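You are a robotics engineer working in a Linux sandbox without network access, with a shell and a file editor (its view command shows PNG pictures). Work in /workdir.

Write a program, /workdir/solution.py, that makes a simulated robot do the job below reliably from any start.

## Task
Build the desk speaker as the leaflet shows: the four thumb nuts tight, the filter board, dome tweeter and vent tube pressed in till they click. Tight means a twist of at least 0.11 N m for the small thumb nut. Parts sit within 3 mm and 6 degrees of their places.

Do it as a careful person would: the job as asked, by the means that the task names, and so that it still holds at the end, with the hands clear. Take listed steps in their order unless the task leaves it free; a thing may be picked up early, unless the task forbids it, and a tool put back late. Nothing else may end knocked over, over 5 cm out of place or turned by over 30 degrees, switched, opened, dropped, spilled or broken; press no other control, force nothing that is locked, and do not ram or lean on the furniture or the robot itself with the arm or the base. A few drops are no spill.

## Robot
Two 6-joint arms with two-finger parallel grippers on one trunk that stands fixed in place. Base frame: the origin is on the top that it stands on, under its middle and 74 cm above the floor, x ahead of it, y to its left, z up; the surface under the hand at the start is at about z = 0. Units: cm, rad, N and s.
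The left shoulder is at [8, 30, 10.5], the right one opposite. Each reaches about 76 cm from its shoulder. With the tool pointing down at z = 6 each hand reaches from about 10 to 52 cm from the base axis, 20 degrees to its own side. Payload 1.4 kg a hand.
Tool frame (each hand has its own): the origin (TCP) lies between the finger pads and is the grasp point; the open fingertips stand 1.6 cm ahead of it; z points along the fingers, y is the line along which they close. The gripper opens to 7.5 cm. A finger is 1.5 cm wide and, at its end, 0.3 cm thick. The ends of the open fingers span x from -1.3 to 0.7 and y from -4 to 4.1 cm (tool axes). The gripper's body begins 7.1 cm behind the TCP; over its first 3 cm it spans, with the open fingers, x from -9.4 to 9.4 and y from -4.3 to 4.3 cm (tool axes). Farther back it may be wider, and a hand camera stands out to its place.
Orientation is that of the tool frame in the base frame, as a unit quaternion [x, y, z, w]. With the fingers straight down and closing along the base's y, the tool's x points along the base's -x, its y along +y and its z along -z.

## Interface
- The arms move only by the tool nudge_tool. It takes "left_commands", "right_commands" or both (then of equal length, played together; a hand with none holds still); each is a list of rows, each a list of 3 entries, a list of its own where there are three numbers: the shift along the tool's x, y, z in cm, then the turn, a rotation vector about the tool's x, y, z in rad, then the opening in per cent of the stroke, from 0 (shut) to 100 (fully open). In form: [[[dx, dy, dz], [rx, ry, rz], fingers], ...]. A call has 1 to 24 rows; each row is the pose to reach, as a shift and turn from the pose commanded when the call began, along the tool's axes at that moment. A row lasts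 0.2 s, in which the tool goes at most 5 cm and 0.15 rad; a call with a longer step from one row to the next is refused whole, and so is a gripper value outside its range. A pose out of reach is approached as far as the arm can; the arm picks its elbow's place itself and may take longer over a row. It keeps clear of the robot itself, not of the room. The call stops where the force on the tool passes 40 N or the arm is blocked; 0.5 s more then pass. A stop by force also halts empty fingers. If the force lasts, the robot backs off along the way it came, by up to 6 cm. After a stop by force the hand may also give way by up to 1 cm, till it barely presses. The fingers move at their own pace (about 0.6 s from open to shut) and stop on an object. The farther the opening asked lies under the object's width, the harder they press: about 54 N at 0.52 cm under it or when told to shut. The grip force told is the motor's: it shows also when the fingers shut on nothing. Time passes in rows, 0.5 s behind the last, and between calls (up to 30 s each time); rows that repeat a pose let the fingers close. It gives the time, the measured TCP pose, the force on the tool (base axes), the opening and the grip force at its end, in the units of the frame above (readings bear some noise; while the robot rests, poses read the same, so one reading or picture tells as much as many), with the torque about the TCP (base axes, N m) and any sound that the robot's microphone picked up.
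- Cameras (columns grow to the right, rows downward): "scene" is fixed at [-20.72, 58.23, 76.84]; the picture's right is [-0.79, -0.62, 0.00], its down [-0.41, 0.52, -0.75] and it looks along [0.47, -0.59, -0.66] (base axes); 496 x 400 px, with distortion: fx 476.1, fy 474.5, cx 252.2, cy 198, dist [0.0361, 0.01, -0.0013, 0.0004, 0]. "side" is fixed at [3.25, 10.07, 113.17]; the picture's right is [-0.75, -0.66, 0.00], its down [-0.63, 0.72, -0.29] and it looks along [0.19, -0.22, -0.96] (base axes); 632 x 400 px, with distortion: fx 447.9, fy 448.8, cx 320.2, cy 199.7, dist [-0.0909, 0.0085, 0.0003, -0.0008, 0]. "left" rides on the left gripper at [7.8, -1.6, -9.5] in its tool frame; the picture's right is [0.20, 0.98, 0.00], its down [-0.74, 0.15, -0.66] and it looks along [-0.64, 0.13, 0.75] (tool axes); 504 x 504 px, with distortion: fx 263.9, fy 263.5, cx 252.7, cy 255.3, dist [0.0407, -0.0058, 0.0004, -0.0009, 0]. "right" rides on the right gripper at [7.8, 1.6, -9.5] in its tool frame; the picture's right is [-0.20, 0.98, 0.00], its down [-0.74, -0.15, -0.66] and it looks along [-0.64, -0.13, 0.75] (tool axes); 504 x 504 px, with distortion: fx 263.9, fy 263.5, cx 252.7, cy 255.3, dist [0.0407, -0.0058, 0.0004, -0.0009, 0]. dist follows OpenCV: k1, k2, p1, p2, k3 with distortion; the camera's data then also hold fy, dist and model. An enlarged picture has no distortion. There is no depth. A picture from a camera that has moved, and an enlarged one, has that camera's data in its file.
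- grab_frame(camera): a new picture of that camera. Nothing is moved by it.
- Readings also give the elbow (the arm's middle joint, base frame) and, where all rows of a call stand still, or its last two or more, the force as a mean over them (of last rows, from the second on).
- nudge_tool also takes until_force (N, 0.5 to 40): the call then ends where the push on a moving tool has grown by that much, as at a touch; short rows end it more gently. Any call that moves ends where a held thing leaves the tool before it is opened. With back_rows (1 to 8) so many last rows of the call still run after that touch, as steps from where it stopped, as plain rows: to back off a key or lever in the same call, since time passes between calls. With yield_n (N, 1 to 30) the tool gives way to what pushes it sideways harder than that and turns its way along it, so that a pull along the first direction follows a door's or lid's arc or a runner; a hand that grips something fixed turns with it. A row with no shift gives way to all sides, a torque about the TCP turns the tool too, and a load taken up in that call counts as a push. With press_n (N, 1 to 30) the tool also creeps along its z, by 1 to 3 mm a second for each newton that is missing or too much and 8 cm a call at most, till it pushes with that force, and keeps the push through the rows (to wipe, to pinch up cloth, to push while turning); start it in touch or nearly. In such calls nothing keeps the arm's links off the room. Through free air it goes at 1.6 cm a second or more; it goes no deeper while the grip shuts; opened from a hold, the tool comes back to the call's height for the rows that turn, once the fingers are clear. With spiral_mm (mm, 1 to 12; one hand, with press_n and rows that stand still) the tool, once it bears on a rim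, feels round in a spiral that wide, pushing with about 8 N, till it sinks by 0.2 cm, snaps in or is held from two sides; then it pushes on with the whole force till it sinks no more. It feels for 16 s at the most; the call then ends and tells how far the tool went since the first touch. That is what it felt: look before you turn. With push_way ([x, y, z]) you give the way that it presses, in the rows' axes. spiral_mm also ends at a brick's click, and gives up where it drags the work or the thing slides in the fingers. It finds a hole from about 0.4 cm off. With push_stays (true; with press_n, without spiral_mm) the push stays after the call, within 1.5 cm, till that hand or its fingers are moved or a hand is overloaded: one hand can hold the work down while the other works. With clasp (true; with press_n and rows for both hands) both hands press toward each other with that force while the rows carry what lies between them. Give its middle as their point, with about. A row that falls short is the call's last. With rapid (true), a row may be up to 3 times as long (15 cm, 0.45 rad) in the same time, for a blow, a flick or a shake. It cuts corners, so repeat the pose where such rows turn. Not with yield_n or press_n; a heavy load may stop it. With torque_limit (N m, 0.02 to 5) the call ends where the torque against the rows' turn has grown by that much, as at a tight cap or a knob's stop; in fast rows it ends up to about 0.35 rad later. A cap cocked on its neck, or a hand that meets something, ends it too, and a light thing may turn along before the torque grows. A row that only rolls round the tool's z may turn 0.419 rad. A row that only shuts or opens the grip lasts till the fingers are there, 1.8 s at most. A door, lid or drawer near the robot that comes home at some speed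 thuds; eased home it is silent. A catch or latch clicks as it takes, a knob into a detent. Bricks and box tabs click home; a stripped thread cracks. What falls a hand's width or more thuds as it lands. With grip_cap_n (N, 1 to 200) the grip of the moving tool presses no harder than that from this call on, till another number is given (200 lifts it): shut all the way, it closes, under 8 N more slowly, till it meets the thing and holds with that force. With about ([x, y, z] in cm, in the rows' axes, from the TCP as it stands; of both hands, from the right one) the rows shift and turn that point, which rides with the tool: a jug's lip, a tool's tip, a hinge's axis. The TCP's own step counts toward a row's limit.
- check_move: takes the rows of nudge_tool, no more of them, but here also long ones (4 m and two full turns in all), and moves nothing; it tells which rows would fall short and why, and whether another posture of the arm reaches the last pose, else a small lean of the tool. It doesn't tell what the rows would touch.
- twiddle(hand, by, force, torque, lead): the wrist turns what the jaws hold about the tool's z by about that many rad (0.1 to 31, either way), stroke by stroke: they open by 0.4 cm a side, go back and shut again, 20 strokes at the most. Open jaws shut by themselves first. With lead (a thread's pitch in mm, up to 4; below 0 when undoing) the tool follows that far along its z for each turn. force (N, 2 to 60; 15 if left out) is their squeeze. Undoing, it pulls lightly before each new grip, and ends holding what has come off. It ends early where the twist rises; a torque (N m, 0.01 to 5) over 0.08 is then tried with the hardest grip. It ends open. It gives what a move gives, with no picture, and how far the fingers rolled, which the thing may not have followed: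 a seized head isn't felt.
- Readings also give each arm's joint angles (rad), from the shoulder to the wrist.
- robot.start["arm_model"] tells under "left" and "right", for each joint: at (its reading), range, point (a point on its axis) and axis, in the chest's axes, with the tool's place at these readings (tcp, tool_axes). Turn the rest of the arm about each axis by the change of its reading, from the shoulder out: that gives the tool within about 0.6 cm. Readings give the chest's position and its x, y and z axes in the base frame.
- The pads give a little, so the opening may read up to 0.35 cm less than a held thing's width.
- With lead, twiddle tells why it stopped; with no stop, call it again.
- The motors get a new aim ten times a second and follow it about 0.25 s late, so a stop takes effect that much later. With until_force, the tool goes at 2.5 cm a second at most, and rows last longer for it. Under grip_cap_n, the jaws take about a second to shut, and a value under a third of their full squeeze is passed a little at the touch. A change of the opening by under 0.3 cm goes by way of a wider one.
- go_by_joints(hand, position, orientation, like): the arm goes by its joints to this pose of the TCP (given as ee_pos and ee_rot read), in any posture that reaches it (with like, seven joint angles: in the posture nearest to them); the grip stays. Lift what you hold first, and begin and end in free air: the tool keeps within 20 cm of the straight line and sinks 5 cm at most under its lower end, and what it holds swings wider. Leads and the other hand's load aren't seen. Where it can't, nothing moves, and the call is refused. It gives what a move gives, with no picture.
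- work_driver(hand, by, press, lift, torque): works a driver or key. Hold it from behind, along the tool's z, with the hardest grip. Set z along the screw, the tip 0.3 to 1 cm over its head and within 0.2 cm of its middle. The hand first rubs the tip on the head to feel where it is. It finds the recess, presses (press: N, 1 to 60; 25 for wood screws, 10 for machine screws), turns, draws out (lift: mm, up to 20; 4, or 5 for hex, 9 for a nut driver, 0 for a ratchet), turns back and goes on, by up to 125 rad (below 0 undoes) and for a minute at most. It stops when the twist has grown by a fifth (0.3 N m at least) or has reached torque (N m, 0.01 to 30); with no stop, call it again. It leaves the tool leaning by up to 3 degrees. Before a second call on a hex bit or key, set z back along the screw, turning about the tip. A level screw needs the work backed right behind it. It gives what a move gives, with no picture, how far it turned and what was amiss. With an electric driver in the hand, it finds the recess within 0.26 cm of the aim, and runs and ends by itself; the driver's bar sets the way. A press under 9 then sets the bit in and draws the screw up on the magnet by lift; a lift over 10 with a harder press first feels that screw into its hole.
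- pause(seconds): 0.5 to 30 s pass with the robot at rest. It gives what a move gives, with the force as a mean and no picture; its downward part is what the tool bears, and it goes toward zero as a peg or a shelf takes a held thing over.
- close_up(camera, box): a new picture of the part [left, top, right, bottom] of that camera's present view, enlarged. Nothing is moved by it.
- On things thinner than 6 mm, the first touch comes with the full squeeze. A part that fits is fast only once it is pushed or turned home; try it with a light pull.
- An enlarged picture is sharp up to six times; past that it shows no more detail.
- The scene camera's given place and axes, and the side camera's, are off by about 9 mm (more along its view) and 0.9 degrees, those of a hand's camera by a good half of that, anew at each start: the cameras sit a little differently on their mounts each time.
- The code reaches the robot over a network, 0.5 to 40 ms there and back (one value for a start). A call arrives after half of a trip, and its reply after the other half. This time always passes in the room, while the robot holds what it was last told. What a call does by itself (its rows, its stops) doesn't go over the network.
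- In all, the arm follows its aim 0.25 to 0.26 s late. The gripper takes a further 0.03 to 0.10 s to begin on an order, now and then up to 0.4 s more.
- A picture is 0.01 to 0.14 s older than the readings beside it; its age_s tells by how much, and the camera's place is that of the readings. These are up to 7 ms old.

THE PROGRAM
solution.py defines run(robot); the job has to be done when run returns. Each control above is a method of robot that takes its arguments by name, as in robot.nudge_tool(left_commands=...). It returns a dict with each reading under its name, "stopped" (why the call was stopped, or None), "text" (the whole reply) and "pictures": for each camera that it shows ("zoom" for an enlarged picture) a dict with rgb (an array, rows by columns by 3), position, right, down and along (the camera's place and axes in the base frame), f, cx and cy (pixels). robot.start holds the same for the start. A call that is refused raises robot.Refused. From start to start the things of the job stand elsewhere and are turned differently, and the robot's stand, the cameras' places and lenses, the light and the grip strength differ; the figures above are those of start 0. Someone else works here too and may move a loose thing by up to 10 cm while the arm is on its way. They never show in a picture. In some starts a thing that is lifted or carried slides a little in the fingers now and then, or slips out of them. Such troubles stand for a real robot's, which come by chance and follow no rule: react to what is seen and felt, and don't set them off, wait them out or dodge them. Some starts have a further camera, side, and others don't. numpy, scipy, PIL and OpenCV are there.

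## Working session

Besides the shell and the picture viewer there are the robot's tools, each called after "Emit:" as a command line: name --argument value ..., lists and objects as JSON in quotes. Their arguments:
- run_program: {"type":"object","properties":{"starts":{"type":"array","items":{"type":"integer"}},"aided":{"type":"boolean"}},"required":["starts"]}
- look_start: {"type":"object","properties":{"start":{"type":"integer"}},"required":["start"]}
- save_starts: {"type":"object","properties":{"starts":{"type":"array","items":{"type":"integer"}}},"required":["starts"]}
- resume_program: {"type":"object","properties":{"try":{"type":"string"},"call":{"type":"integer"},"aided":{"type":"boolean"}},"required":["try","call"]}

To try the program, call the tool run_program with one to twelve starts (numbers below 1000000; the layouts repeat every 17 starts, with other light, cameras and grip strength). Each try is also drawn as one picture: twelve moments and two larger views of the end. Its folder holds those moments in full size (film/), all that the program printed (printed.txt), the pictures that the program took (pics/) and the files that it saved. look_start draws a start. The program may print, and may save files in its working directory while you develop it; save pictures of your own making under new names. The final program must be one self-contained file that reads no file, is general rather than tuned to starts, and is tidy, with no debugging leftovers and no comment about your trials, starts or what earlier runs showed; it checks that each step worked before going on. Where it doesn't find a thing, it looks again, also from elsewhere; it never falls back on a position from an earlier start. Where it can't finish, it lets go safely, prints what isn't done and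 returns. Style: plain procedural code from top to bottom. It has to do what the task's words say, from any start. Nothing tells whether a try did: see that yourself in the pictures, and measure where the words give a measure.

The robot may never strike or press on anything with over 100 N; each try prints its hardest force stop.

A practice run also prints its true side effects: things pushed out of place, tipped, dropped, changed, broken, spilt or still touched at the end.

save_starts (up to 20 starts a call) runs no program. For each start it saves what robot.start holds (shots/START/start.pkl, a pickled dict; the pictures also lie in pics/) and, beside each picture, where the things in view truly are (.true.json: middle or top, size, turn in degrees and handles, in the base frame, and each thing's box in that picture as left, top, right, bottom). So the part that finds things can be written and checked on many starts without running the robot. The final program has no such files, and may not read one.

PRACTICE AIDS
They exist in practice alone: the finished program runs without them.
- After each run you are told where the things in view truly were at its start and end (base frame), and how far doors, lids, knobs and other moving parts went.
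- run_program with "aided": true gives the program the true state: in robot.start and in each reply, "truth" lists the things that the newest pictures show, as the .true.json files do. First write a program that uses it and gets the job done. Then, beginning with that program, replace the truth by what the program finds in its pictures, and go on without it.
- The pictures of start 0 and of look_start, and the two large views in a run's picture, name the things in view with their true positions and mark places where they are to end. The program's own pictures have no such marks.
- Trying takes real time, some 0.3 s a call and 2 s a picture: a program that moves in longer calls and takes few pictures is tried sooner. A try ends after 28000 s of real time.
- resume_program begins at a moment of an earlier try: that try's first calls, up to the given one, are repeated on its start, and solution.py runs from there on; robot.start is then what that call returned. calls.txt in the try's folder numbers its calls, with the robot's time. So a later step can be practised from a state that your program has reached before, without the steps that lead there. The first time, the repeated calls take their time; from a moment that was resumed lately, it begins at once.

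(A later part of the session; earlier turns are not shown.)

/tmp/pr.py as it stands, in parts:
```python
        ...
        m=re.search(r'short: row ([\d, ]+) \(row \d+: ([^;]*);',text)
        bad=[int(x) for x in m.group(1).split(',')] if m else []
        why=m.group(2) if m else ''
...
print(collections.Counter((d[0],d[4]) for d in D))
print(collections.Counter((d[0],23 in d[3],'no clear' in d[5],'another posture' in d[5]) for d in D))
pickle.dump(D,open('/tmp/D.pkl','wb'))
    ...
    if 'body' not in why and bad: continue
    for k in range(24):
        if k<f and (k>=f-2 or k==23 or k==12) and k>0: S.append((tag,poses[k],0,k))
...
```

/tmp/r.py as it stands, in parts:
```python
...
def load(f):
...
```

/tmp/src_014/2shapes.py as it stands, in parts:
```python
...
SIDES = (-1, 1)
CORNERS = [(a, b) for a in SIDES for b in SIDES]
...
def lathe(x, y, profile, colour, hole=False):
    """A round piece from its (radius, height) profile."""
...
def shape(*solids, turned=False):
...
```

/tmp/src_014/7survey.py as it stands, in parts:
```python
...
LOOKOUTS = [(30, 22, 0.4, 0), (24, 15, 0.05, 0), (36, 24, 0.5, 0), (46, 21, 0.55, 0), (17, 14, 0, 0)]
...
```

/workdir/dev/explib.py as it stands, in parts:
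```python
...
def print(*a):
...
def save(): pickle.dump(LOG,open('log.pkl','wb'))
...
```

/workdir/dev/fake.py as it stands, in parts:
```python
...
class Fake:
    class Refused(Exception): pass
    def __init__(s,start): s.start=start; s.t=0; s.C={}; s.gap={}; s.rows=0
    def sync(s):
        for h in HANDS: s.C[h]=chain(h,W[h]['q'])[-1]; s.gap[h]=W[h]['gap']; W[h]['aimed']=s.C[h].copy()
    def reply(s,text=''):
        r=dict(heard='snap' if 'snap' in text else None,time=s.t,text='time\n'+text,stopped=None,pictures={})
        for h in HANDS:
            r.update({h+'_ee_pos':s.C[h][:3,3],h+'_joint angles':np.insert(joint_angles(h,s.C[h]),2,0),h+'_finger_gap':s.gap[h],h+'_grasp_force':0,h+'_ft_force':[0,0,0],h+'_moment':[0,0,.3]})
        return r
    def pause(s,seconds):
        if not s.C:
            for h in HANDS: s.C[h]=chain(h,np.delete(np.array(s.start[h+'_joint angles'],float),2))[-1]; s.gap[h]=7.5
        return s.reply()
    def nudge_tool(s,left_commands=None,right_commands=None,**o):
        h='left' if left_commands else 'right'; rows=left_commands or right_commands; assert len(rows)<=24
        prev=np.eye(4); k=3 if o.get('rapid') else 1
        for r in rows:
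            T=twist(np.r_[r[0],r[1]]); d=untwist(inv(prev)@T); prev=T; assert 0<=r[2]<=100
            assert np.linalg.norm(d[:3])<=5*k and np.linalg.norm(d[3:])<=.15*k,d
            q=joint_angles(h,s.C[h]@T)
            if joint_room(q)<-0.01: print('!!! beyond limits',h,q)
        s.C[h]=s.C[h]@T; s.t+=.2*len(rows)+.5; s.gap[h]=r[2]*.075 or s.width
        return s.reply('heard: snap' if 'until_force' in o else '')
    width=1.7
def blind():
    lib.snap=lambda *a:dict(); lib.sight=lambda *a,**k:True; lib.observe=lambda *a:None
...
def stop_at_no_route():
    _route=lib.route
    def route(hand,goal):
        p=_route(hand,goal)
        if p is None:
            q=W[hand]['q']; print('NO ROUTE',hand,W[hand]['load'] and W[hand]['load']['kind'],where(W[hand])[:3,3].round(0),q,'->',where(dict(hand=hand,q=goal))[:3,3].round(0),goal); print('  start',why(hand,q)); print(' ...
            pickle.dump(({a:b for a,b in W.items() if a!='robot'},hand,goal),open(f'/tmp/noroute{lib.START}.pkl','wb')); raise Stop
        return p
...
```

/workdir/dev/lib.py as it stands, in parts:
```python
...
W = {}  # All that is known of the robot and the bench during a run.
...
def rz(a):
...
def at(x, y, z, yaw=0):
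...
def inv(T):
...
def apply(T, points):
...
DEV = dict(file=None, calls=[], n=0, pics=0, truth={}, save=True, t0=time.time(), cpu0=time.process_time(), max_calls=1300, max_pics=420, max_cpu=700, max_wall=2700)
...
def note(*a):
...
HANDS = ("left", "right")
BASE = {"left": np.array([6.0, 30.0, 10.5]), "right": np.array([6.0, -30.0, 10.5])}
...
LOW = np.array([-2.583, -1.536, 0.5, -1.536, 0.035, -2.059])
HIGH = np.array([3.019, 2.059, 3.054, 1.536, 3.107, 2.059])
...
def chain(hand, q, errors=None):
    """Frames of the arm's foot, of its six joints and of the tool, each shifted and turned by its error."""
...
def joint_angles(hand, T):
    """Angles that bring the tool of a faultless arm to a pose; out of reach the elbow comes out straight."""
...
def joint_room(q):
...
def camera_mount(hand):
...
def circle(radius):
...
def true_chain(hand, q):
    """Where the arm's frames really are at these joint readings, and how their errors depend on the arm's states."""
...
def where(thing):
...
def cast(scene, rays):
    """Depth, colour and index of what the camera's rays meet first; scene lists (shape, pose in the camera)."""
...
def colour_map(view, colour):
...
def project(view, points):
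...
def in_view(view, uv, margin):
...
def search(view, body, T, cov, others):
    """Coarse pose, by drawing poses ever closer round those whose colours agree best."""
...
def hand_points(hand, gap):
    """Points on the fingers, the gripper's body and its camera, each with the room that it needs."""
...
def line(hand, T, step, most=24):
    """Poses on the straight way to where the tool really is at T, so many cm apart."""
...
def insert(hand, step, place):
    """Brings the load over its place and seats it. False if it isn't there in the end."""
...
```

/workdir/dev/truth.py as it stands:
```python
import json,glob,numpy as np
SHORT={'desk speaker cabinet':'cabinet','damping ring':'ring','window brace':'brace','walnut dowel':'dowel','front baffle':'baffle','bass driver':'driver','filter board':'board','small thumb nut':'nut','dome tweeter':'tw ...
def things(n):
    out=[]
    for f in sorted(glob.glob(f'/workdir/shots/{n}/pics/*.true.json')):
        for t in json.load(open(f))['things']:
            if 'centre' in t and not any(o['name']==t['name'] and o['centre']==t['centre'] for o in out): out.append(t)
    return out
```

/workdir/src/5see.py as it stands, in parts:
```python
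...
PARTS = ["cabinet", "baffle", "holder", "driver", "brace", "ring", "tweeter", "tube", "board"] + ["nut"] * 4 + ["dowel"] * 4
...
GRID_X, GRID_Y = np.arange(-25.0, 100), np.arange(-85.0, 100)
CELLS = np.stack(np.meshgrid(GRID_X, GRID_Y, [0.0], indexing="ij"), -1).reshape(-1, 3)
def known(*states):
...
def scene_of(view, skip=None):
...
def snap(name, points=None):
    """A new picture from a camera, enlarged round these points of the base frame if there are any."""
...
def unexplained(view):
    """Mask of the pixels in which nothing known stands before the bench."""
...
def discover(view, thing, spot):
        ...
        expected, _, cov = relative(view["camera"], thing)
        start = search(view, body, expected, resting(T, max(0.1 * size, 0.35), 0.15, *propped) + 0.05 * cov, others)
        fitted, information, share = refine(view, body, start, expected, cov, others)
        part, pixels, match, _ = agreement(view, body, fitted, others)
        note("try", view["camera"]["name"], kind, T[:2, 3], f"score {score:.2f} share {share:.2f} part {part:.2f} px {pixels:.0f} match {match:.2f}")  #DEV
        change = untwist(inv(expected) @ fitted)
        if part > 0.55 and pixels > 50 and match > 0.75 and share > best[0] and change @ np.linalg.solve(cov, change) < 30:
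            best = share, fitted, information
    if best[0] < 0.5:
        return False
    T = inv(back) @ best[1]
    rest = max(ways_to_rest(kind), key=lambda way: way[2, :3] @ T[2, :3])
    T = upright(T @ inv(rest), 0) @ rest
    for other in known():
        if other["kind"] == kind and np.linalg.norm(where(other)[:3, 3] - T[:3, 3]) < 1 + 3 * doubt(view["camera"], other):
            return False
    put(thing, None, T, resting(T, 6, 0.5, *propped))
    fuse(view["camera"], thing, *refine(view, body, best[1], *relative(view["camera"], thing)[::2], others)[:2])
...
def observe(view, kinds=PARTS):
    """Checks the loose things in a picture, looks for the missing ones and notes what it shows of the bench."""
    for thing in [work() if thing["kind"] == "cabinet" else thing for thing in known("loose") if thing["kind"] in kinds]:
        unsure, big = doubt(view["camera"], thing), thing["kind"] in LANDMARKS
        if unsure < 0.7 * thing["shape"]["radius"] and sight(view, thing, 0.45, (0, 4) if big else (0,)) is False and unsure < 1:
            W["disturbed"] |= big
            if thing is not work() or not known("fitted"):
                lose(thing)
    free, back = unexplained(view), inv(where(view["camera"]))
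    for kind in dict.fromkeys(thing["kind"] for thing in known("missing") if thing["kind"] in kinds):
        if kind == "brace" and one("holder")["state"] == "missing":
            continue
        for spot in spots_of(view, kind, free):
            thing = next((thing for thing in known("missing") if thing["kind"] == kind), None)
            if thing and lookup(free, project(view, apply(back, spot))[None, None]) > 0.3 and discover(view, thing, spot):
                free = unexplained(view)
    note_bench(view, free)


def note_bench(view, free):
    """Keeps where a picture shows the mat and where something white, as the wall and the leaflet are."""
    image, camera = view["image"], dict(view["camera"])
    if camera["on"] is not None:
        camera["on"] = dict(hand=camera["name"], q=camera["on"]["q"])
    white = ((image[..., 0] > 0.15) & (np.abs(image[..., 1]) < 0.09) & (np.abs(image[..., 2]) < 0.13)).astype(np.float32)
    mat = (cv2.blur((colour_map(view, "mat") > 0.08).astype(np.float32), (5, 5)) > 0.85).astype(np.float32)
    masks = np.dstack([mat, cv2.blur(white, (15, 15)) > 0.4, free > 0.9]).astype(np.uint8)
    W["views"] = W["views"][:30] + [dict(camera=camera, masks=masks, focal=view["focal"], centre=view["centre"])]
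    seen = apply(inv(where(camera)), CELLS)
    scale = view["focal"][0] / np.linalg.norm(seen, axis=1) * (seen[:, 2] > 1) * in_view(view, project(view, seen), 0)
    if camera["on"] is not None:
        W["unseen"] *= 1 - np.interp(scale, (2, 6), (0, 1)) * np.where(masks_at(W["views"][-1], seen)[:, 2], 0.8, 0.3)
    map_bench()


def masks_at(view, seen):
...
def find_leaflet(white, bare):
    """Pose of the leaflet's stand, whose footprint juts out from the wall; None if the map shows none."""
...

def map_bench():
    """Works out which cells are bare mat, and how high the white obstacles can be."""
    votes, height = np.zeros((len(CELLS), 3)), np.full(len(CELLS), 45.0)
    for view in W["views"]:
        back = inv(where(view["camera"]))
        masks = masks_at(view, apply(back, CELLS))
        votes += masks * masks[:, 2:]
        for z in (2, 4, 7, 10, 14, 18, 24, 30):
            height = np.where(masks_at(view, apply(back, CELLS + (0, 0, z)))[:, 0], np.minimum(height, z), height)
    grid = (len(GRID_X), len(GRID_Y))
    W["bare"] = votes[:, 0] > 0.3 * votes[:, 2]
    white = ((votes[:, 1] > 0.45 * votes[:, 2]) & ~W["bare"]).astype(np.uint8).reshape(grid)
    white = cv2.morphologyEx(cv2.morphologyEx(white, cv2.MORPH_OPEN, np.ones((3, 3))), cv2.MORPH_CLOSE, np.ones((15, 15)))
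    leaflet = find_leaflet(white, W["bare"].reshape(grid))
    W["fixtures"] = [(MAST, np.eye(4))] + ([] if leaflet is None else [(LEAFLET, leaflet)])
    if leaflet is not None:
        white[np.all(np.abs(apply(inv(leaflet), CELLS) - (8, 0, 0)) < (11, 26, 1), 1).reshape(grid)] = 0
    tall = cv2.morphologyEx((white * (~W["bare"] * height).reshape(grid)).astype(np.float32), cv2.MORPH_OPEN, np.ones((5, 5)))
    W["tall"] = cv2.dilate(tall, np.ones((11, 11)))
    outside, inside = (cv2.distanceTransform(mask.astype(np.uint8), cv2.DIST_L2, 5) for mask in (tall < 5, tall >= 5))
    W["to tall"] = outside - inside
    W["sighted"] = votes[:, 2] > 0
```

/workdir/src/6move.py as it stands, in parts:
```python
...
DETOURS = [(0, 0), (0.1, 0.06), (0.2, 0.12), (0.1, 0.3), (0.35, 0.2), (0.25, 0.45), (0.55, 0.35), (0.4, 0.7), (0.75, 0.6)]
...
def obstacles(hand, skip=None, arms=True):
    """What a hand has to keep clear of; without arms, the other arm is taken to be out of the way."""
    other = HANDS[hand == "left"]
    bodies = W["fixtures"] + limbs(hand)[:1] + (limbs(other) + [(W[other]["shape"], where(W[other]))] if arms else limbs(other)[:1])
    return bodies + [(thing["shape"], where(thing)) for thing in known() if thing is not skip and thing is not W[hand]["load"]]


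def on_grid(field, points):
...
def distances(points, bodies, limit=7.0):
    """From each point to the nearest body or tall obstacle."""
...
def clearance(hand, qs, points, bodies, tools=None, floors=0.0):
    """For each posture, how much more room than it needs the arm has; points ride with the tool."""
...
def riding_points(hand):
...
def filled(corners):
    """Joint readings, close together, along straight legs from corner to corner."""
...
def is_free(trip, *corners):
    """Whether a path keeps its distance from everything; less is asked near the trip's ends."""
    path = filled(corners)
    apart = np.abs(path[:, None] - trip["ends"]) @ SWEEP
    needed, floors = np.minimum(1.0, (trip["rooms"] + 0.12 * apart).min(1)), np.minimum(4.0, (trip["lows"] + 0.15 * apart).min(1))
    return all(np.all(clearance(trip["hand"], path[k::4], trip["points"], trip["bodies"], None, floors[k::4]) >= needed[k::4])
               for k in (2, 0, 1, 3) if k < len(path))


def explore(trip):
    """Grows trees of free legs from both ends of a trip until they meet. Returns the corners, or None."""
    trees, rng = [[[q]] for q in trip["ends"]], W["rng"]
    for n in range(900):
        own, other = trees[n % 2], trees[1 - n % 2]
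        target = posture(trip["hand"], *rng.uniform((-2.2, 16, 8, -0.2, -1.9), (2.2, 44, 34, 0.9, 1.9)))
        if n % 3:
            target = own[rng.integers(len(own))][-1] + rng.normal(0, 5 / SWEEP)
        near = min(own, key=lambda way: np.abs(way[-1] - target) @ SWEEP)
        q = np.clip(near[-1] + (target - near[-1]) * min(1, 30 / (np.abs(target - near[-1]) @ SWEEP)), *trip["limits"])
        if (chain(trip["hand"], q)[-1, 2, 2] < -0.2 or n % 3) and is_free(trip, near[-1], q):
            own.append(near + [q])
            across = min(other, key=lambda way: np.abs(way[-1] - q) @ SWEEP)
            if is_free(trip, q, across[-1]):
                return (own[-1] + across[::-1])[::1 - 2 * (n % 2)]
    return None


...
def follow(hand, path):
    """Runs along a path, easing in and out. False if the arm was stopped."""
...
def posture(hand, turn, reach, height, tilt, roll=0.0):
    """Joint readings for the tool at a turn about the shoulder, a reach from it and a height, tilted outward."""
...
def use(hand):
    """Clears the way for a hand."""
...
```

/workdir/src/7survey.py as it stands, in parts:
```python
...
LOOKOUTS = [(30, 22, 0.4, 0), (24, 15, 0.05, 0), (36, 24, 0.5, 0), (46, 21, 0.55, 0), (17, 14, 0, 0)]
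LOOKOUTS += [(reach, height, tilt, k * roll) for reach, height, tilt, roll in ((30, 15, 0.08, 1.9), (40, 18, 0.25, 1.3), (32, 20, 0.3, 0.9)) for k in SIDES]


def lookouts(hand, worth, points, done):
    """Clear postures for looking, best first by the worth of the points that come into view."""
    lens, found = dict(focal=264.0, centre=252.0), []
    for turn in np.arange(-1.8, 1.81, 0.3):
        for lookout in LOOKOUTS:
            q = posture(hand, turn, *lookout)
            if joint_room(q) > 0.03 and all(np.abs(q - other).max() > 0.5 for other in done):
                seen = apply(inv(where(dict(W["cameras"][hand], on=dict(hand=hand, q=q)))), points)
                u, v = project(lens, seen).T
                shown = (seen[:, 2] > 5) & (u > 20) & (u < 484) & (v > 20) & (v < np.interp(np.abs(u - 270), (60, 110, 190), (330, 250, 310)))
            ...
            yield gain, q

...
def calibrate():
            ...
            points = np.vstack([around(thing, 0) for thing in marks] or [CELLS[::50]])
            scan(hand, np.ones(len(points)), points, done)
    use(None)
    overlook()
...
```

```bash
cd /workdir; sed -i 's/bad=\[int(x) for/bad=[int(x)-1 for/; s/else 24/else 23/; s/range(24)/range(23)/; s/k==23/k==22/; s/if f<24/if f<23/; s/23 in d\[3\]/22 in d[3]/' /tmp/pr.py; python3 /tmp/pr.py | tail -12; python3 - <<'E'
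import sys,re,pickle; sys.path.insert(0,'/workdir/dev')
import lib; from lib import *
D=pickle.load(open('/tmp/D.pkl','rb'))
for tag,h,poses,bad,why,text in D:
    if tag in('dowel','nut') and ('another' in text):
        T=poses[-1]; print(tag,bad[0],T[:3,2].round(2),T[:3,0].round(2),joint_angles('right',T).round(2))
import collections
print(collections.Counter(('turned' in d[5]) for d in D if d[0]=='nut'))
for d in D:
    if d[0]=='nut' and 'turned' in d[5]: print(d[2][-1][:3,2].round(2),d[2][-1][:3,0].round(2),d[5][-80:])
E
```

```text
Counter({('own', "the arm would meet the robot's body"): 172, ('dowel', "the arm would meet the robot's body"): 150, ('nut', "the arm would meet the robot's body"): 150, ('own', ''): 124, ('mast', "the arm would meet the robot's body"): 123, ('other', ''): 87, ('other', "the arm would meet the robot's body"): 41, ('mast', ''): 22, ('other', 'the arm would meet the other arm'): 15, ('other', 'joint 4 at its end (1 is at the shoulder)'): 7, ('mast', 'joint 4 at its end (1 is at the shoulder)'): 5, ('own', 'joint 4 at its end (1 is at the shoulder)'): 3, ('own', 'joint 6 at its end (1 is at the shoulder)'): 1})
Counter({('own', True, True, False): 175, ('nut', True, True, False): 149, ('dowel', True, True, False): 126, ('own', False, False, False): 124, ('mast', True, True, False): 92, ('other', False, False, False): 87, ('other', True, True, False): 44, ('dowel', True, False, True): 24, ('mast', True, False, True): 24, ('mast', False, False, False): 22, ('mast', False, False, True): 12, ('other', True, False, True): 11, ('other', False, False, True): 7, ('nut', True, False, True): 1, ('own', True, False, True): 1, ('other', False, True, False): 1})
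dowel 0 300 min [ 0.5  6.1 17.4 99.  26.1 32.1] p10 [ 2.5  7.6 21.4 99.  31.1 99. ] med [12.4 16.6 21.4 99.  32.6 99. ] max [22.7 27.  21.5 99.  43.3 99. ]
dowel 1 150 min [ 0.4  4.2 17.4 23.2 25.1 30.6] p10 [ 0.9  4.3 21.4 99.  31.1 99. ] med [ 1.4  5.9 21.4 99.  31.6 99. ] max [ 6.1 11.9 22.1 99.  35.3 99. ]
nut 0 300 min [ 1.1  6.2  7.9 16.9 31.1 36.4] p10 [ 3.2  8.5 13.  99.  31.2 74.9] med [15.  19.4 21.4 99.  35.1 99. ] max [35.5 30.7 21.4 99.  70.9 99. ]
nut 1 150 min [ 0.9  4.2  4.8 13.5 31.1 36.1] p10 [ 1.   4.3  6.9 16.5 31.1 58.6] med [ 1.5  5.9 21.4 99.  32.2 99. ] max [29.1 30.2 21.4 99.  63.  99. ]
own 0 786 min [ 1.1  6.2  0.2  8.6 31.1 34.4] p10 [11.3 17.2  4.  15.4 37.8 45.1] med [20.  26.6  9.1 99.  46.2 57.3] max [37.4 32.3 21.4 99.  67.  99. ]
own 1 172 min [ 0.9  4.2  0.3 10.3 30.6 36. ] p10 [ 9.9 14.3  1.6 16.3 37.5 47.1] med [20.  25.8  6.6 99.  46.6 55.9] max [34.7 31.  21.4 99.  61.1 99. ]
mast 0 330 min [ 0.1  5.1  5.9 16.6 20.1 25.8] p10 [ 1.6  8.3 14.6 26.9 26.7 33.5] med [ 7.  13.7 21.4 99.  31.7 99. ] max [22.6 26.8 27.6 99.  43.  99. ]
mast 1 123 min [ 0.1  4.2  9.8 19.9 20.1 25.8] p10 [ 0.9  4.2 20.  99.  27.7 33.8] med [ 1.3  5.4 21.4 99.  31.2 99. ] max [ 8.4 14.8 27.8 99.  36.9 99. ]
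other 0 362 min [ 0.2  4.8 20.5 37.5  3.9 11.6] p10 [ 5.2  8.1 28.1 44.3  7.2 14.5] med [12.5 12.6 35.5 99.  11.8 19.4] max [26.3 24.5 50.9 99.  39.3 99. ]
other 1 41 min [ 0.5  4.2 21.4 44.3  3.7 11.4] p10 [ 1.   4.8 21.4 45.4  5.9 13.7] med [ 5.4  7.8 34.5 99.  12.3 19.3] max [20.1 13.6 40.9 99.  31.3 99. ]
dowel 5 [ 0.56  0.32 -0.77] [-0.66 -0.38 -0.64] [2.29 0.17 2.05 1.08 2.25 1.82]
dowel 5 [ 0.26  0.46 -0.85] [0.42 0.73 0.53] [ 2.49 -0.02  2.42  0.65  2.12 -1.72]
dowel 5 [ 0.35  0.2  -0.91] [0.79 0.46 0.41] [ 2.39  0.22  2.08  0.97  1.97 -1.25]
dowel 5 [ 0.32  0.56 -0.77] [-0.38 -0.66 -0.64] [ 2.27 -0.1   2.34  0.63  2.22  1.13]
dowel 5 [ 0.  0. -1.] [0.97 0.26 0.  ] [ 2.15  0.13  2.05  0.96  1.57 -1.25]
dowel 5 [ 0.56  0.32 -0.77] [0.66 0.38 0.64] [ 2.51  0.39  2.03  1.05  2.2  -1.05]
dowel 5 [ 0.56  0.32 -0.77] [0.66 0.38 0.64] [ 2.51  0.39  2.03  1.05  2.2  -1.05]
dowel 5 [ 0.32  0.56 -0.77] [0.38 0.66 0.64] [ 2.56  0.04  2.46  0.59  2.27 -1.64]
dowel 5 [ 0.32  0.56 -0.77] [0.38 0.66 0.64] [ 2.56  0.04  2.46  0.59  2.27 -1.64]
dowel 5 [ 0.24  0.14 -0.96] [0.83 0.48 0.28] [ 2.32  0.16  2.09  0.96  1.84 -1.33]
dowel 5 [ 0.13  0.04 -0.99] [0.96 0.26 0.14] [ 2.23  0.19  2.01  1.    1.7  -1.17]
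dowel 5 [ 0.13  0.04 -0.99] [0.96 0.26 0.14] [ 2.23  0.19  2.01  1.    1.7  -1.17]
dowel 5 [ 0.27  0.07 -0.96] [0.93 0.25 0.28] [ 2.3   0.26  1.97  1.04  1.82 -1.09]
dowel 5 [ 0.45  0.45 -0.77] [-0.54 -0.54 -0.64] [2.29 0.03 2.2  0.86 2.27 1.48]
dowel 5 [ 0.32  0.56 -0.77] [0.38 0.66 0.64] [ 2.56  0.04  2.46  0.59  2.27 -1.64]
dowel 5 [ 0.  0. -1.] [0.97 0.26 0.  ] [ 2.15  0.13  2.05  0.96  1.57 -1.25]
dowel 5 [ 0.32  0.56 -0.77] [0.38 0.66 0.64] [ 2.56  0.04  2.46  0.59  2.27 -1.64]
dowel 5 [ 0.27  0.07 -0.96] [0.93 0.25 0.28] [ 2.3   0.26  1.97  1.04  1.82 -1.09]
dowel 5 [ 0.  0. -1.] [0.97 0.26 0.  ] [ 2.15  0.13  2.05  0.96  1.57 -1.25]
dowel 5 [ 0.27  0.07 -0.96] [0.93 0.25 0.28] [ 2.3   0.26  1.97  1.04  1.82 -1.09]
dowel 5 [ 0.24  0.14 -0.96] [0.83 0.48 0.28] [ 2.32  0.16  2.09  0.96  1.84 -1.33]
dowel 5 [ 0.29  0.29 -0.91] [0.65 0.65 0.41] [ 2.41  0.09  2.23  0.84  1.99 -1.51]
dowel 5 [ 0.46  0.26 -0.85] [0.73 0.42 0.53] [ 2.46  0.3   2.06  1.    2.09 -1.15]
dowel 5 [ 0.29  0.29 -0.91] [0.65 0.65 0.41] [ 2.41  0.09  2.23  0.84  1.99 -1.51]
nut 5 [ 0.37 -0.37 -0.85] [ 0.6  -0.6   0.53] [2.45 0.16 2.36 1.17 1.52 0.08]
Counter({False: 128, True: 22})
[ 0.51 -0.14 -0.85] [ 0.82 -0.22  0.53]  it does with the tool turned by [0.105, -0.227, 0.105] rad about the base axes)
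[-0.28  0.   -0.96] [ 0.96 -0.   -0.28] it does with the tool turned by [-0.349, -0.367, 0.105] rad about the base axes)
[ 0.51 -0.14 -0.85] [ 0.82 -0.22  0.53]  it does with the tool turned by [0.105, -0.227, 0.105] rad about the base axes)
[ 0.46 -0.26 -0.85] [ 0.73 -0.42  0.53]  it does with the tool turned by [0.035, -0.244, 0.105] rad about the base axes)
[ 0.14 -0.   -0.99] [ 0.99 -0.    0.14] t does with the tool turned by [-0.367, -0.367, -0.052] rad about the base axes)
[ 0.  0. -1.] [ 1. -0.  0.] ere; it does with the tool turned by [-0.524, 0.0, 0.0] rad about the base axes)
[ 0.53 -0.   -0.85] [ 0.85 -0.    0.53] ere; it does with the tool turned by [0.0, -0.262, 0.0] rad about the base axes)
[ 0.41 -0.   -0.91] [ 0.91 -0.    0.41] ere; it does with the tool turned by [0.0, -0.524, 0.0] rad about the base axes)
[-0.13 -0.04 -0.99] [ 0.96  0.26 -0.14] it does with the tool turned by [-0.262, -0.454, 0.052] rad about the base axes)
[ 0.53 -0.   -0.85] [ 0.85 -0.    0.53] ere; it does with the tool turned by [0.0, -0.262, 0.0] rad about the base axes)
[ 0.27 -0.07 -0.96] [ 0.93 -0.25  0.28] e; it does with the tool turned by [-0.14, -0.506, 0.0] rad about the base axes)
[ 0.29 -0.29 -0.91] [ 0.65 -0.65  0.41]  it does with the tool turned by [0.175, -0.175, 0.105] rad about the base axes)
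[ 0.19 -0.19 -0.96] [ 0.68 -0.68  0.28] ; it does with the tool turned by [-0.367, -0.367, 0.0] rad about the base axes)
[ 0.28 -0.   -0.96] [ 0.96 -0.    0.28] ere; it does with the tool turned by [0.0, -0.524, 0.0] rad about the base axes)
[ 0.28 -0.   -0.96] [ 0.96 -0.    0.28] ere; it does with the tool turned by [0.0, -0.524, 0.0] rad about the base axes)
[ 0.35 -0.2  -0.91] [ 0.79 -0.46  0.41] ; it does with the tool turned by [-0.122, -0.227, 0.0] rad about the base axes)
[ 0.51 -0.14 -0.85] [ 0.82 -0.22  0.53]  it does with the tool turned by [0.105, -0.227, 0.105] rad about the base axes)
[ 0.27 -0.07 -0.96] [ 0.93 -0.25  0.28] e; it does with the tool turned by [-0.14, -0.506, 0.0] rad about the base axes)
[ 0.29 -0.29 -0.91] [ 0.65 -0.65  0.41]  it does with the tool turned by [0.175, -0.175, 0.105] rad about the base axes)
[ 0.51 -0.14 -0.85] [ 0.82 -0.22  0.53]  it does with the tool turned by [0.105, -0.227, 0.105] rad about the base axes)
[ 0.46 -0.26 -0.85] [ 0.73 -0.42  0.53]  it does with the tool turned by [0.035, -0.244, 0.105] rad about the base axes)
[ 0.41 -0.   -0.91] [ 0.91 -0.    0.41] ere; it does with the tool turned by [0.0, -0.524, 0.0] rad about the base axes)
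```

```bash
cd /workdir; cat > /tmp/pr2.py <<'E'
import sys,re,pickle; sys.path.insert(0,'/workdir/dev')
import lib; from lib import *
D=pickle.load(open('/tmp/D.pkl','rb'))
S=[]
for tag,h,poses,bad,why,text in D:
    if tag not in('own','nut'): continue
    if tag=='own' and (not bad or 'body' in why):
        f=bad[0] if bad else 23
        if f>=10:
            for k in range(max(10,f-2),f): S.append((poses[k],0))
            if f<23: S.append((poses[f],1))
    if tag=='nut' and 'another' in text: S.append((poses[-1],0))
print(len(S),sum(b for T,b in S))
hp=hand_points('right',3.0); nf=len(hp)-18
grp=np.array([0 if p[2]>-7 and i<nf else 1 if i<nf else 2 for i,p in enumerate(hp)])
rows=[]
for T,b in S:
    q=joint_angles('right',T); fr=chain('right',q); p=apply(T,hp[:,:3])-np.r_[BASE['right'][:2],0]; r=np.linalg.norm(p[:,:2],axis=1)
    o=[b]
    for g in range(3):
        m=(grp==g)&(p[:,2]<17); k=np.argmin(np.where(m,r,99)); o+=[r[k] if m.any() else 99,p[k,2]]
    # distance to the upper arm axis
    l=apply(inv(fr[2])@T,hp[:,:3]); d=np.hypot(np.hypot(l[:,0],l[:,1]),np.maximum(0,np.maximum(-l[:,2],l[:,2]-26)))
    o+=[d[grp==1].min(),d[grp==2].min(),q[0]]
    rows.append(o)
A=np.array(rows)
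im=np.full((600,1500,3),255,np.uint8)
for j,(cx,cy) in enumerate(((1,2),(3,4),(5,6))):
    for x in range(0,16,1): cv2.line(im,(j*500+x*30,0),(j*500+x*30,599),(200,200,200) if x%5 else (120,120,120))
    for y in range(0,20,5): cv2.line(im,(j*500,599-y*30),(j*500+480,599-y*30),(200,200,200))
    for a in A:
        if a[cx]<16: cv2.circle(im,(int(j*500+a[cx]*30),int(599-a[cy]*30)),3,(0,0,255) if a[0] else (0,160,0),-1)
cv2.imwrite('/tmp/a.png',im); np.save('/tmp/A.npy',A)
for c in (1,3,5,7,8): print(c,'ok min',np.sort(A[A[:,0]==0,c])[:8].round(1),'bad pct',np.percentile(A[A[:,0]==1,c],[10,50,90]).round(1))
E
python3 /tmp/pr2.py
```

```text
607 152
1 ok min [4.3 4.8 4.8 5.1 5.1 5.1 5.3 5.3] bad pct [ 5.5  7.6 10.6]
3 ok min [0.9 1.  1.1 1.1 1.4 1.5 1.6 1.7] bad pct [ 2.4  7.3 99. ]
5 ok min [0.2 0.7 0.7 0.8 0.8 0.8 0.9 0.9] bad pct [ 1.5  6.9 99. ]
7 ok min [1.1 1.4 1.8 2.1 2.2 2.3 2.3 2.4] bad pct [3.8 6.1 7.9]
8 ok min [1.5 1.6 1.7 1.7 1.8 1.8 1.8 1.8] bad pct [ 1.5  3.  12.6]
```

View /tmp/a.png

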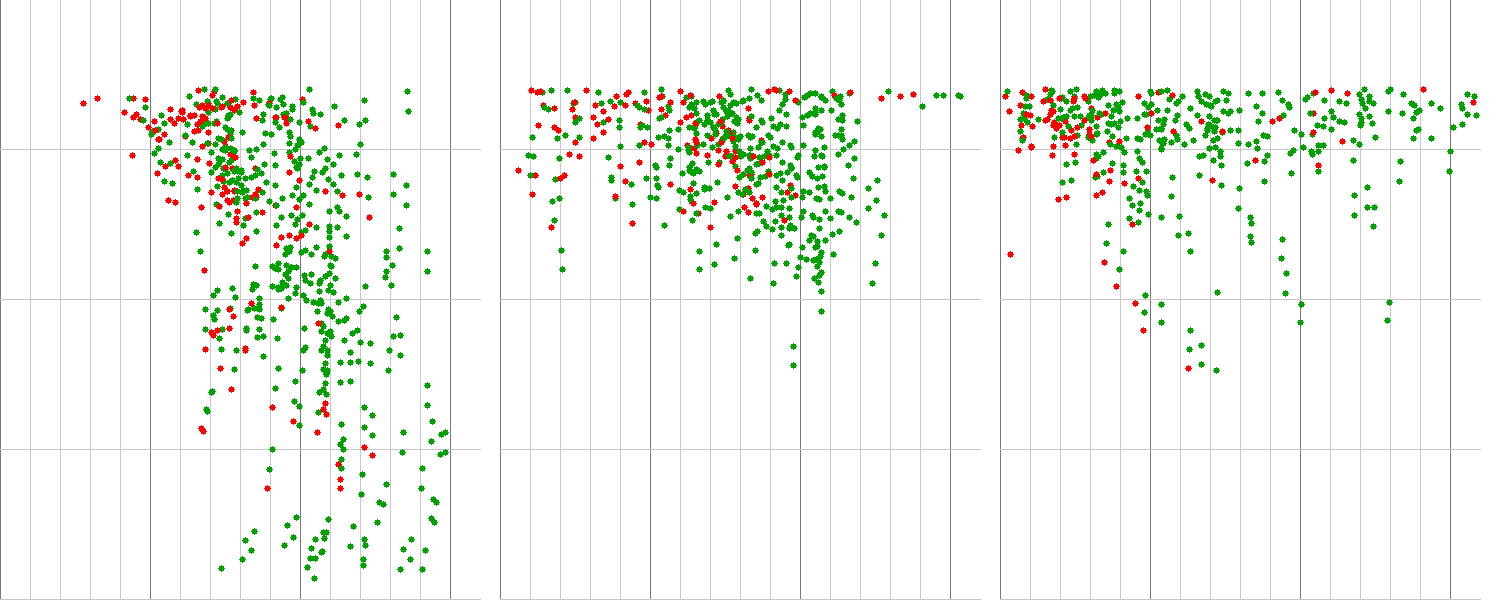

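```bash
cd /workdir; time python3 /tmp/t3.py
```

```text
real	0m10.988s
user	0m11.039s
sys	0m0.136s
```

View /tmp/a.png

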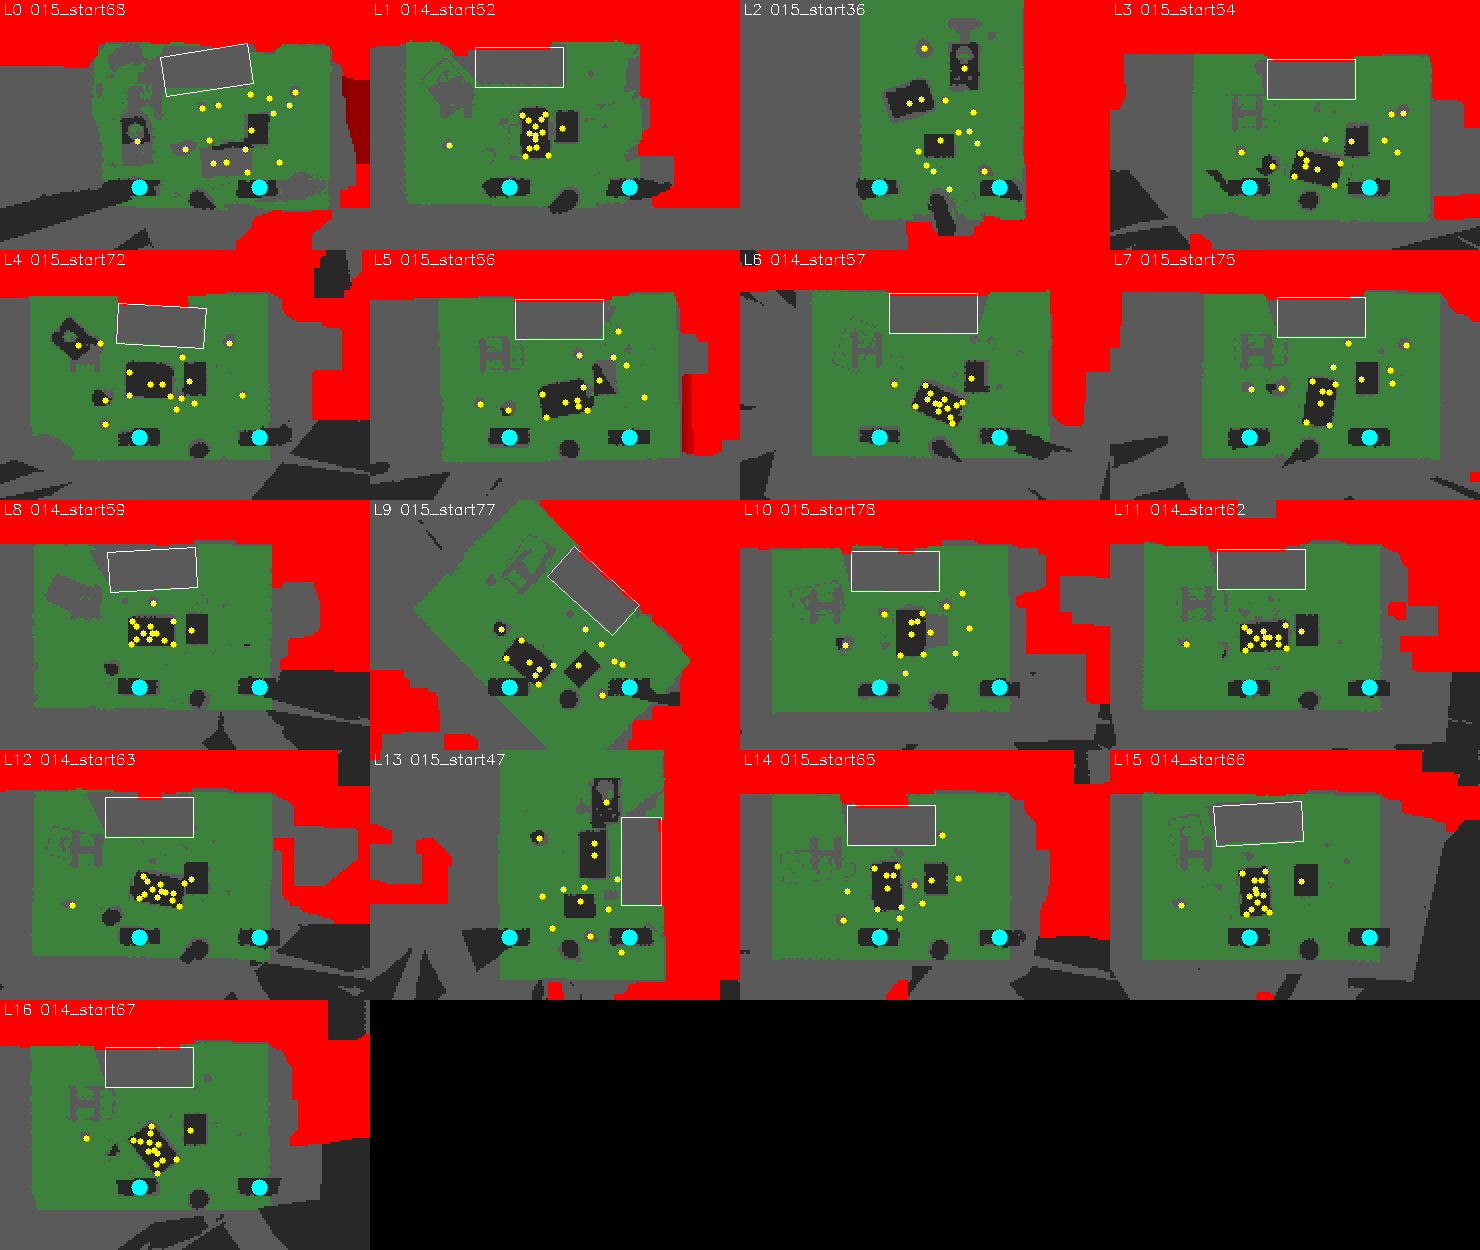

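```bash
cd /workdir; cp -r src /tmp/src_before; timeout 500 python3 /tmp/p.py 2 & timeout 500 python3 /tmp/p.py 13; wait; python3 - <<'E'
import pickle
c=pickle.load(open('/workdir/runs/015_start36/calls.pkl','rb'))
for n,a,r in c:
    if n=='close_up': print(a, {k:(v if k in('f','cx','cy') else '') for k,v in r['pictures']['zoom'].items()}); break
E
ls runs/015_start36/pics | head -5; python3 -c "
from PIL import Image; import glob
print({Image.open(f).size for f in glob.glob('/workdir/runs/015_start36/pics/*zoom*png')+glob.glob('/workdir/runs/015_start36/pics/*zoom*jpg')})"
```

```text
2 boa:r-24>l16g2 rin:l24 bra:l16 dow? dow? dow? dow? baf:r32>l40g0 dri:FAIL nut:l24 nut:l40 nut? nut? tub:l24 twe:FAIL 16s
13 boa:r0>r24g0 rin:r8 bra:FAIL dow:r24 dow:r16 dow:r40 dow:FAIL baf:FAIL dri:l40 nut:r-24 nut:r8 nut:r24 nut:r16 tub:r32 twe:FAIL 49s
{'camera': 'left', 'box': [82.04984198607224, 112.02681720490386, 408.6957579418173, 438.67273316064893]} {'position': '', 'right': '', 'down': '', 'along': '', 'f': 412.6, 'cx': 262.5, 'cy': 222.0, 'age_s': ''}
000_left.json
000_left.png
000_right.json
000_right.png
000_scene.json
{(504, 504), (496, 394), (632, 396)}
```

```bash
cd /workdir; cat > /tmp/ed.py <<'E'
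import re
def sub(f,a,b,n=1):
    s=open(f).read(); assert s.count(a)>=1,(f,a); assert n!=1 or s.count(a)==1,(f,a,s.count(a)); open(f,'w').write(s.replace(a,b))
def func(f,name,new):
    s=open(f).read(); m=re.search(r'^def '+name+r'\(.*?(?=^\S|\Z)',s[s.index('def '+name+'('):][:0]+s,flags=0) if False else None
    i=s.index('def '+name+'('); m=re.search(r'\n\n\n(?=\S)',s[i:]); j=i+m.start() if m else len(s.rstrip('\n'))
    open(f,'w').write(s[:i]+new.strip('\n')+s[j:])
E
cat > /tmp/e1.py <<'E'
import sys; sys.path.insert(0,'/tmp')
from ed import *
F='/workdir/src/5see.py'
sub(F,'''    if best[0] < 0.5:
        return False''','''    if best[0] < (0.58 if kind == "dowel" else 0.5):
        return False''')
sub(F,'''                free = unexplained(view)
    note_bench(view, free)
''','''                free = unexplained(view)
    note_bench(view, free)
    if kinds is PARTS:
        seen = apply(back, CELLS)
        scale = view["focal"][0] / np.linalg.norm(seen, axis=1) * (seen[:, 2] > 1) * in_view(view, project(view, seen), 0)
        mat, _, bench = masks_at(view, seen).T
        W["unseen"] *= 1 - np.interp(scale, (2, 6), (0, 1)) * np.where(bench, np.where(mat, 0.9, 0.45), 0.04)
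''')
func(F,'note_bench','''
def note_bench(view, free):
    """Marks where a picture shows the mat and where something white, as the wall and the leaflet are, and maps the bench anew."""
    image, camera = view["image"], dict(view["camera"])
    white = ((image[..., 0] > 0.15) & (np.abs(image[..., 1]) < 0.09) & (np.abs(image[..., 2]) < 0.13)).astype(np.float32)
    mat = (cv2.blur((colour_map(view, "mat") > 0.08).astype(np.float32), (5, 5)) > 0.85).astype(np.float32)
    view["masks"] = np.dstack([mat, cv2.blur(white, (15, 15)) > 0.4, free > 0.9]).astype(np.uint8)
    if camera["name"] in HANDS:
        camera["on"] = dict(hand=camera["name"], q=camera["on"]["q"])
    elif view["focal"][0] > 1.1 * camera["focal"] or [kept["camera"]["name"] for kept in W["views"]].count(camera["name"]) > 2:
        return
    W["views"] = W["views"][:30] + [dict(camera=camera, masks=view["masks"], focal=view["focal"], centre=view["centre"])]
    map_bench()
''')
sub(F,'''def map_bench():''','''def wall_or_bench(white, bare):
    """The cells of the bench and those behind its longest white edge; white beyond the other edges is the floor."""
    if bare.sum() < 500:
        return np.ones(len(CELLS), bool)
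    beyond = CELLS[:, :2] @ np.array([rz(yaw)[:2, 0] for yaw in np.radians(np.arange(0, 360, 4))]).T
    beyond -= np.percentile(beyond[bare], 99.5, axis=0)
    length = np.sum(beyond[white & (beyond.max(1) < 12)] > 0, 0)
    return (beyond.max(1) < 0) | np.any(beyond[:, length >= 0.75 * length.max()] > -2, 1)


def map_bench():''')
sub(F,'''    leaflet = find_leaflet(white, W["bare"].reshape(grid))
''','''    white = white * wall_or_bench(white.ravel() > 0, W["bare"]).reshape(grid)
    leaflet = find_leaflet(white, W["bare"].reshape(grid))
''')
sub(F,'''    W["sighted"] = votes[:, 2] > 0
''','''    W["sighted"] = votes[:, 2] > 0
    bare, other = (mask.reshape(grid).astype(np.uint8) for mask in (W["bare"], W["sighted"] & ~W["bare"]))
    empty = cv2.morphologyEx(bare, cv2.MORPH_CLOSE, np.ones((9, 9))) > cv2.morphologyEx(other, cv2.MORPH_OPEN, np.ones((2, 2)))
    W["space"] = cv2.distanceTransform(empty.astype(np.uint8), cv2.DIST_L2, 5).ravel()
''')
F='/workdir/src/2shapes.py'
s=open(F).read().rstrip('\n')+'''
# The room round an arm's foot that its own hand, and that the other hand, has to stay out of.
KEEP_OUT = [shape(lathe(0, 0, [(radius, 2), (radius, top)], "black")) for radius, top in ((5.8, 11), (6.5, 25))]
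'''
open(F,'w').write(s)
F='/workdir/src/6move.py'
sub(F,'''    return bodies + [(thing["shape"], where(thing)) for''','''    bodies += [(body, at(*BASE[side][:2], 0)) for body, side in zip(KEEP_OUT, (hand, other))]
    return bodies + [(thing["shape"], where(thing)) for''')
sub(F,'''    needed, floors = np.minimum(1.0, (trip["rooms"] + 0.12 * apart).min(1)), np.minimum(4.0, (trip["lows"] + 0.15 * apart).min(1))
''','''    needed, floors = np.minimum(trip["margin"], (trip["rooms"] + 0.12 * apart).min(1)), np.minimum(4.0, (trip["lows"] + 0.15 * apart).min(1))
''')
sub(F,'''    for n in range(900):
''','''    for n in range(700):
''')
func(F,'route','''
def route(hand, goal, margin):
    """A path of joint readings from where the arm is to a goal that keeps this margin, or None."""
    ends, points, bodies = np.array([W[hand]["q"], goal]), riding_points(hand), obstacles(hand)
    trip = dict(hand=hand, ends=ends, points=points, bodies=bodies, margin=margin, limits=(LOW + 0.07, HIGH - 0.07),
                rooms=np.minimum(margin, clearance(hand, ends, points, bodies)) - 0.15,
                lows=[max(0, apply(where(dict(hand=hand, q=q)), points[:, :3])[:, 2].min() - 2.5) for q in ends])
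    if trip["rooms"][1] < -1.2:
        note("goal blocked", trip["rooms"])  #DEV
        return None
    detours = [np.array([0, -fold, fold - lift, lift * 0.8, 0, 0]) for lift, fold in DETOURS]
    for pair in [(d, d) for d in detours] + [pair for d in detours[2:] for pair in ((d, detours[0]), (detours[0], d))]:
        corners = [ends[0], *np.clip(ends + pair, *trip["limits"]), goal]
        if is_free(trip, *corners):
            return filled(corners)
    corners = explore(trip)
    note("explore", margin, corners and len(corners))  #DEV
    if corners is None:
        return None
    kept = [0]
    while kept[-1] < len(corners) - 1:
        kept.append(next(k for k in range(len(corners) - 1, kept[-1], -1) if k == kept[-1] + 1 or is_free(trip, corners[kept[-1]], corners[k])))
    return filled([corners[k] for k in kept])
''')
func(F,'travel','''
def travel(hand, goal, margins=(1.0, 0.3)):
    """Takes the arm through free air to these joint readings. After a stop it tries a wider berth first."""
    if joint_room(goal) < 0:
        note("travel", hand, goal, "out of range")  #DEV
        return False
    for tries in (margins, (2.0, *margins)):
        path = next((path for path in (route(hand, goal, margin) for margin in tries) if path is not None), None)
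        note("travel", hand, goal, "no route" if path is None else len(path))  #DEV
        if path is None:
            return False
        if follow(hand, path):
            return True
    return False
''')
F='/workdir/src/7survey.py'
sub(F,'''LOOKOUTS += [(reach, height, tilt, k * roll) for reach, height, tilt, roll in ((30, 15, 0.08, 1.9), (40, 18, 0.25, 1.3), (32, 20, 0.3, 0.9)) for k in SIDES]
''','''LOOKOUTS += [(reach, height, tilt, k * roll) for k in SIDES for reach, height, tilt, roll in
             ((30, 15, 0.08, 1.9), (40, 18, 0.25, 1.3), (32, 20, 0.3, 0.9), (46, 14, 0.3, 1.6), (50, 18, 0.5, 1.5), (58, 14, 0.7, 1.5))]


def unhidden(eye, points, bodies):
    """Which points can be seen from a place."""
    return cast([(body, at(*-eye) @ T) for body, T in bodies], points - eye)[0] > 0.98
''')
func(F,'lookouts','''
def lookouts(hand, worth, points, done, screens):
    """Clear postures for looking, best first by the worth of the points that come into view."""
    lens, found = dict(focal=264.0, centre=252.0), []
    for turn in np.arange(-1.8, 1.81, 0.3):
        for lookout in LOOKOUTS:
            q = posture(hand, turn, *lookout)
            if joint_room(q) > 0.03 and all(np.abs(q - other).max() > 0.35 for other in done):
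                camera = true_chain(hand, q)[0][-1] @ camera_mount(hand)
                seen = apply(inv(camera), points)
                u, v = project(lens, seen).T
                shown = (seen[:, 2] > 5) & (u > 20) & (u < 484) & (v > 20) & (v < np.interp(np.abs(u - 270), (60, 110, 190), (330, 250, 310)))
                shown[shown] = unhidden(camera[:3, 3], points[shown], screens)
                gain = worth[shown] @ np.interp(264 / np.linalg.norm(seen[shown], axis=1), (2.5, 6), (0, 1))
                found.append((gain / (1 + 0.08 * np.abs(q - W[hand]["q"]).sum()), q))
    body, bodies = riding_points(hand), obstacles(hand, arms=False)
    for gain, q in sorted(found, key=lambda entry: -entry[0]):
        under = apply(chain(hand, q)[-1], body[:, :3])
        if on_grid(W["sighted"] | (np.abs(CELLS[:, 1]) < 36) & (CELLS[:, 0] < 45), under).mean() > 0.6 and clearance(hand, [q], body, bodies)[0] > 1.8:
            yield gain, q
''')
func(F,'scan','''
def scan(hand, offers, done):
    """Goes to the first of these lookouts that can be reached and takes in what is seen from there."""
    use(hand)
    for gain, q in offers:
        done.append(q)
        if travel(hand, q, (1.0,)):
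            note("scan", hand, gain)  #DEV
            observe(snap(hand))
            return
''')
sub(F,'''            scan(hand, np.ones(len(points)), points, done)
''','''            scan(hand, list(islice(lookouts(hand, np.ones(len(points)), points, done, []), 12)), done)
''')
func(F,'survey','''
def likely_places():
    """Points spread over the bench by how likely it is that a missing thing lies there, and the worth of each."""
    reach = np.min([np.linalg.norm(CELLS - BASE[hand], axis=1) for hand in HANDS], 0)
    company = np.min([np.linalg.norm(CELLS - where(thing)[:3, 3], axis=1) for thing in known()] + [reach + 10], 0)
    near_mat = cv2.dilate(W["bare"].reshape(len(GRID_X), -1).astype(np.uint8), np.ones((7, 7))).ravel() > 0
    vacant = distances(CELLS + (0, 0, 0.5), obstacles("left", arms=False), 1.0) > 0.3
    total = np.cumsum(W["unseen"] * (reach < 85) * vacant * np.where(near_mat, 1, 0.25 * ~W["sighted"]) * (0.3 + np.exp(-company / 15)))
    return np.full(300, total[-1] / 300), CELLS[np.searchsorted(total, np.arange(0.5, 300) * total[-1] / 300)] + (0, 0, 0.5)


def best_tile(name, worth, points, done):
    """The place in a fixed camera's view that is most worth enlarging, and that worth."""
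    camera = W["cameras"][name]
    seen = apply(inv(where(camera)), points)
    shown = in_view(camera, project(camera, seen), 0) & (cast(scene_of(dict(camera=camera)), seen)[0] > 0.98)
    for middle in done:
        shown &= np.abs(points - middle).max(1) > 14
    gains = (np.abs(points[:, None] - points).max(2) < 14) @ (worth * shown)
    return gains.max(), points[gains.argmax()]


def survey(wanted, looks=24):
    """Looks where the bench has been seen least, with whichever camera shows that best, until wanted() holds."""
    done = {name: [] for name in W["cameras"]}
    for _ in range(looks):
        if wanted():
            break
        worth, points = likely_places()
        offers = {name: list(islice(lookouts(name, worth, points, done[name], obstacles(name, arms=False)), 5)) if name in HANDS
                  else [best_tile(name, worth, points, done[name])] for name in done}
        ease = {name: 3 if name not in HANDS else 1.3 if name == W["working"] else 1 for name in done}
        name = max(done, key=lambda name: ease[name] * offers[name][0][0] if offers[name] else 0)
        if name in HANDS:
            scan(name, offers[name], done[name])
        else:
            note("tile", name, *offers[name][0])  #DEV
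            done[name].append(offers[name][0][1])
            observe(snap(name, done[name][-1] + [(13 * a, 13 * b, 0) for a, b in CORNERS]))
    return wanted()
''')
E
python3 /tmp/e1.py && python3 dev/build.py lib && sed -i 's/def route(hand,goal):/def route(hand,goal,m):/; s/p=_route(hand,goal)/p=_route(hand,goal,m)/; s/        if p is None:/        if p is None and m<.5:/' dev/fake.py && python3 - <<'E'
s=open('/workdir/dev/fake.py').read()
s=s.replace("    width=1.7\n","    def check_move(s,**k): return dict(text='every row is in reach')\n    width=1.7\n")
open('/workdir/dev/fake.py','w').write(s)
E
sed -i 's/im\[W\[.bare.\].reshape(g)\]=(60,130,60);/im[W["bare"].reshape(g)]=(60,130,60); im[W["space"].reshape(g)>3]=(90,180,90);/' /tmp/t3.py; time python3 /tmp/t3.py
```

```text
real	0m13.035s
user	0m13.641s
sys	0m0.168s
```

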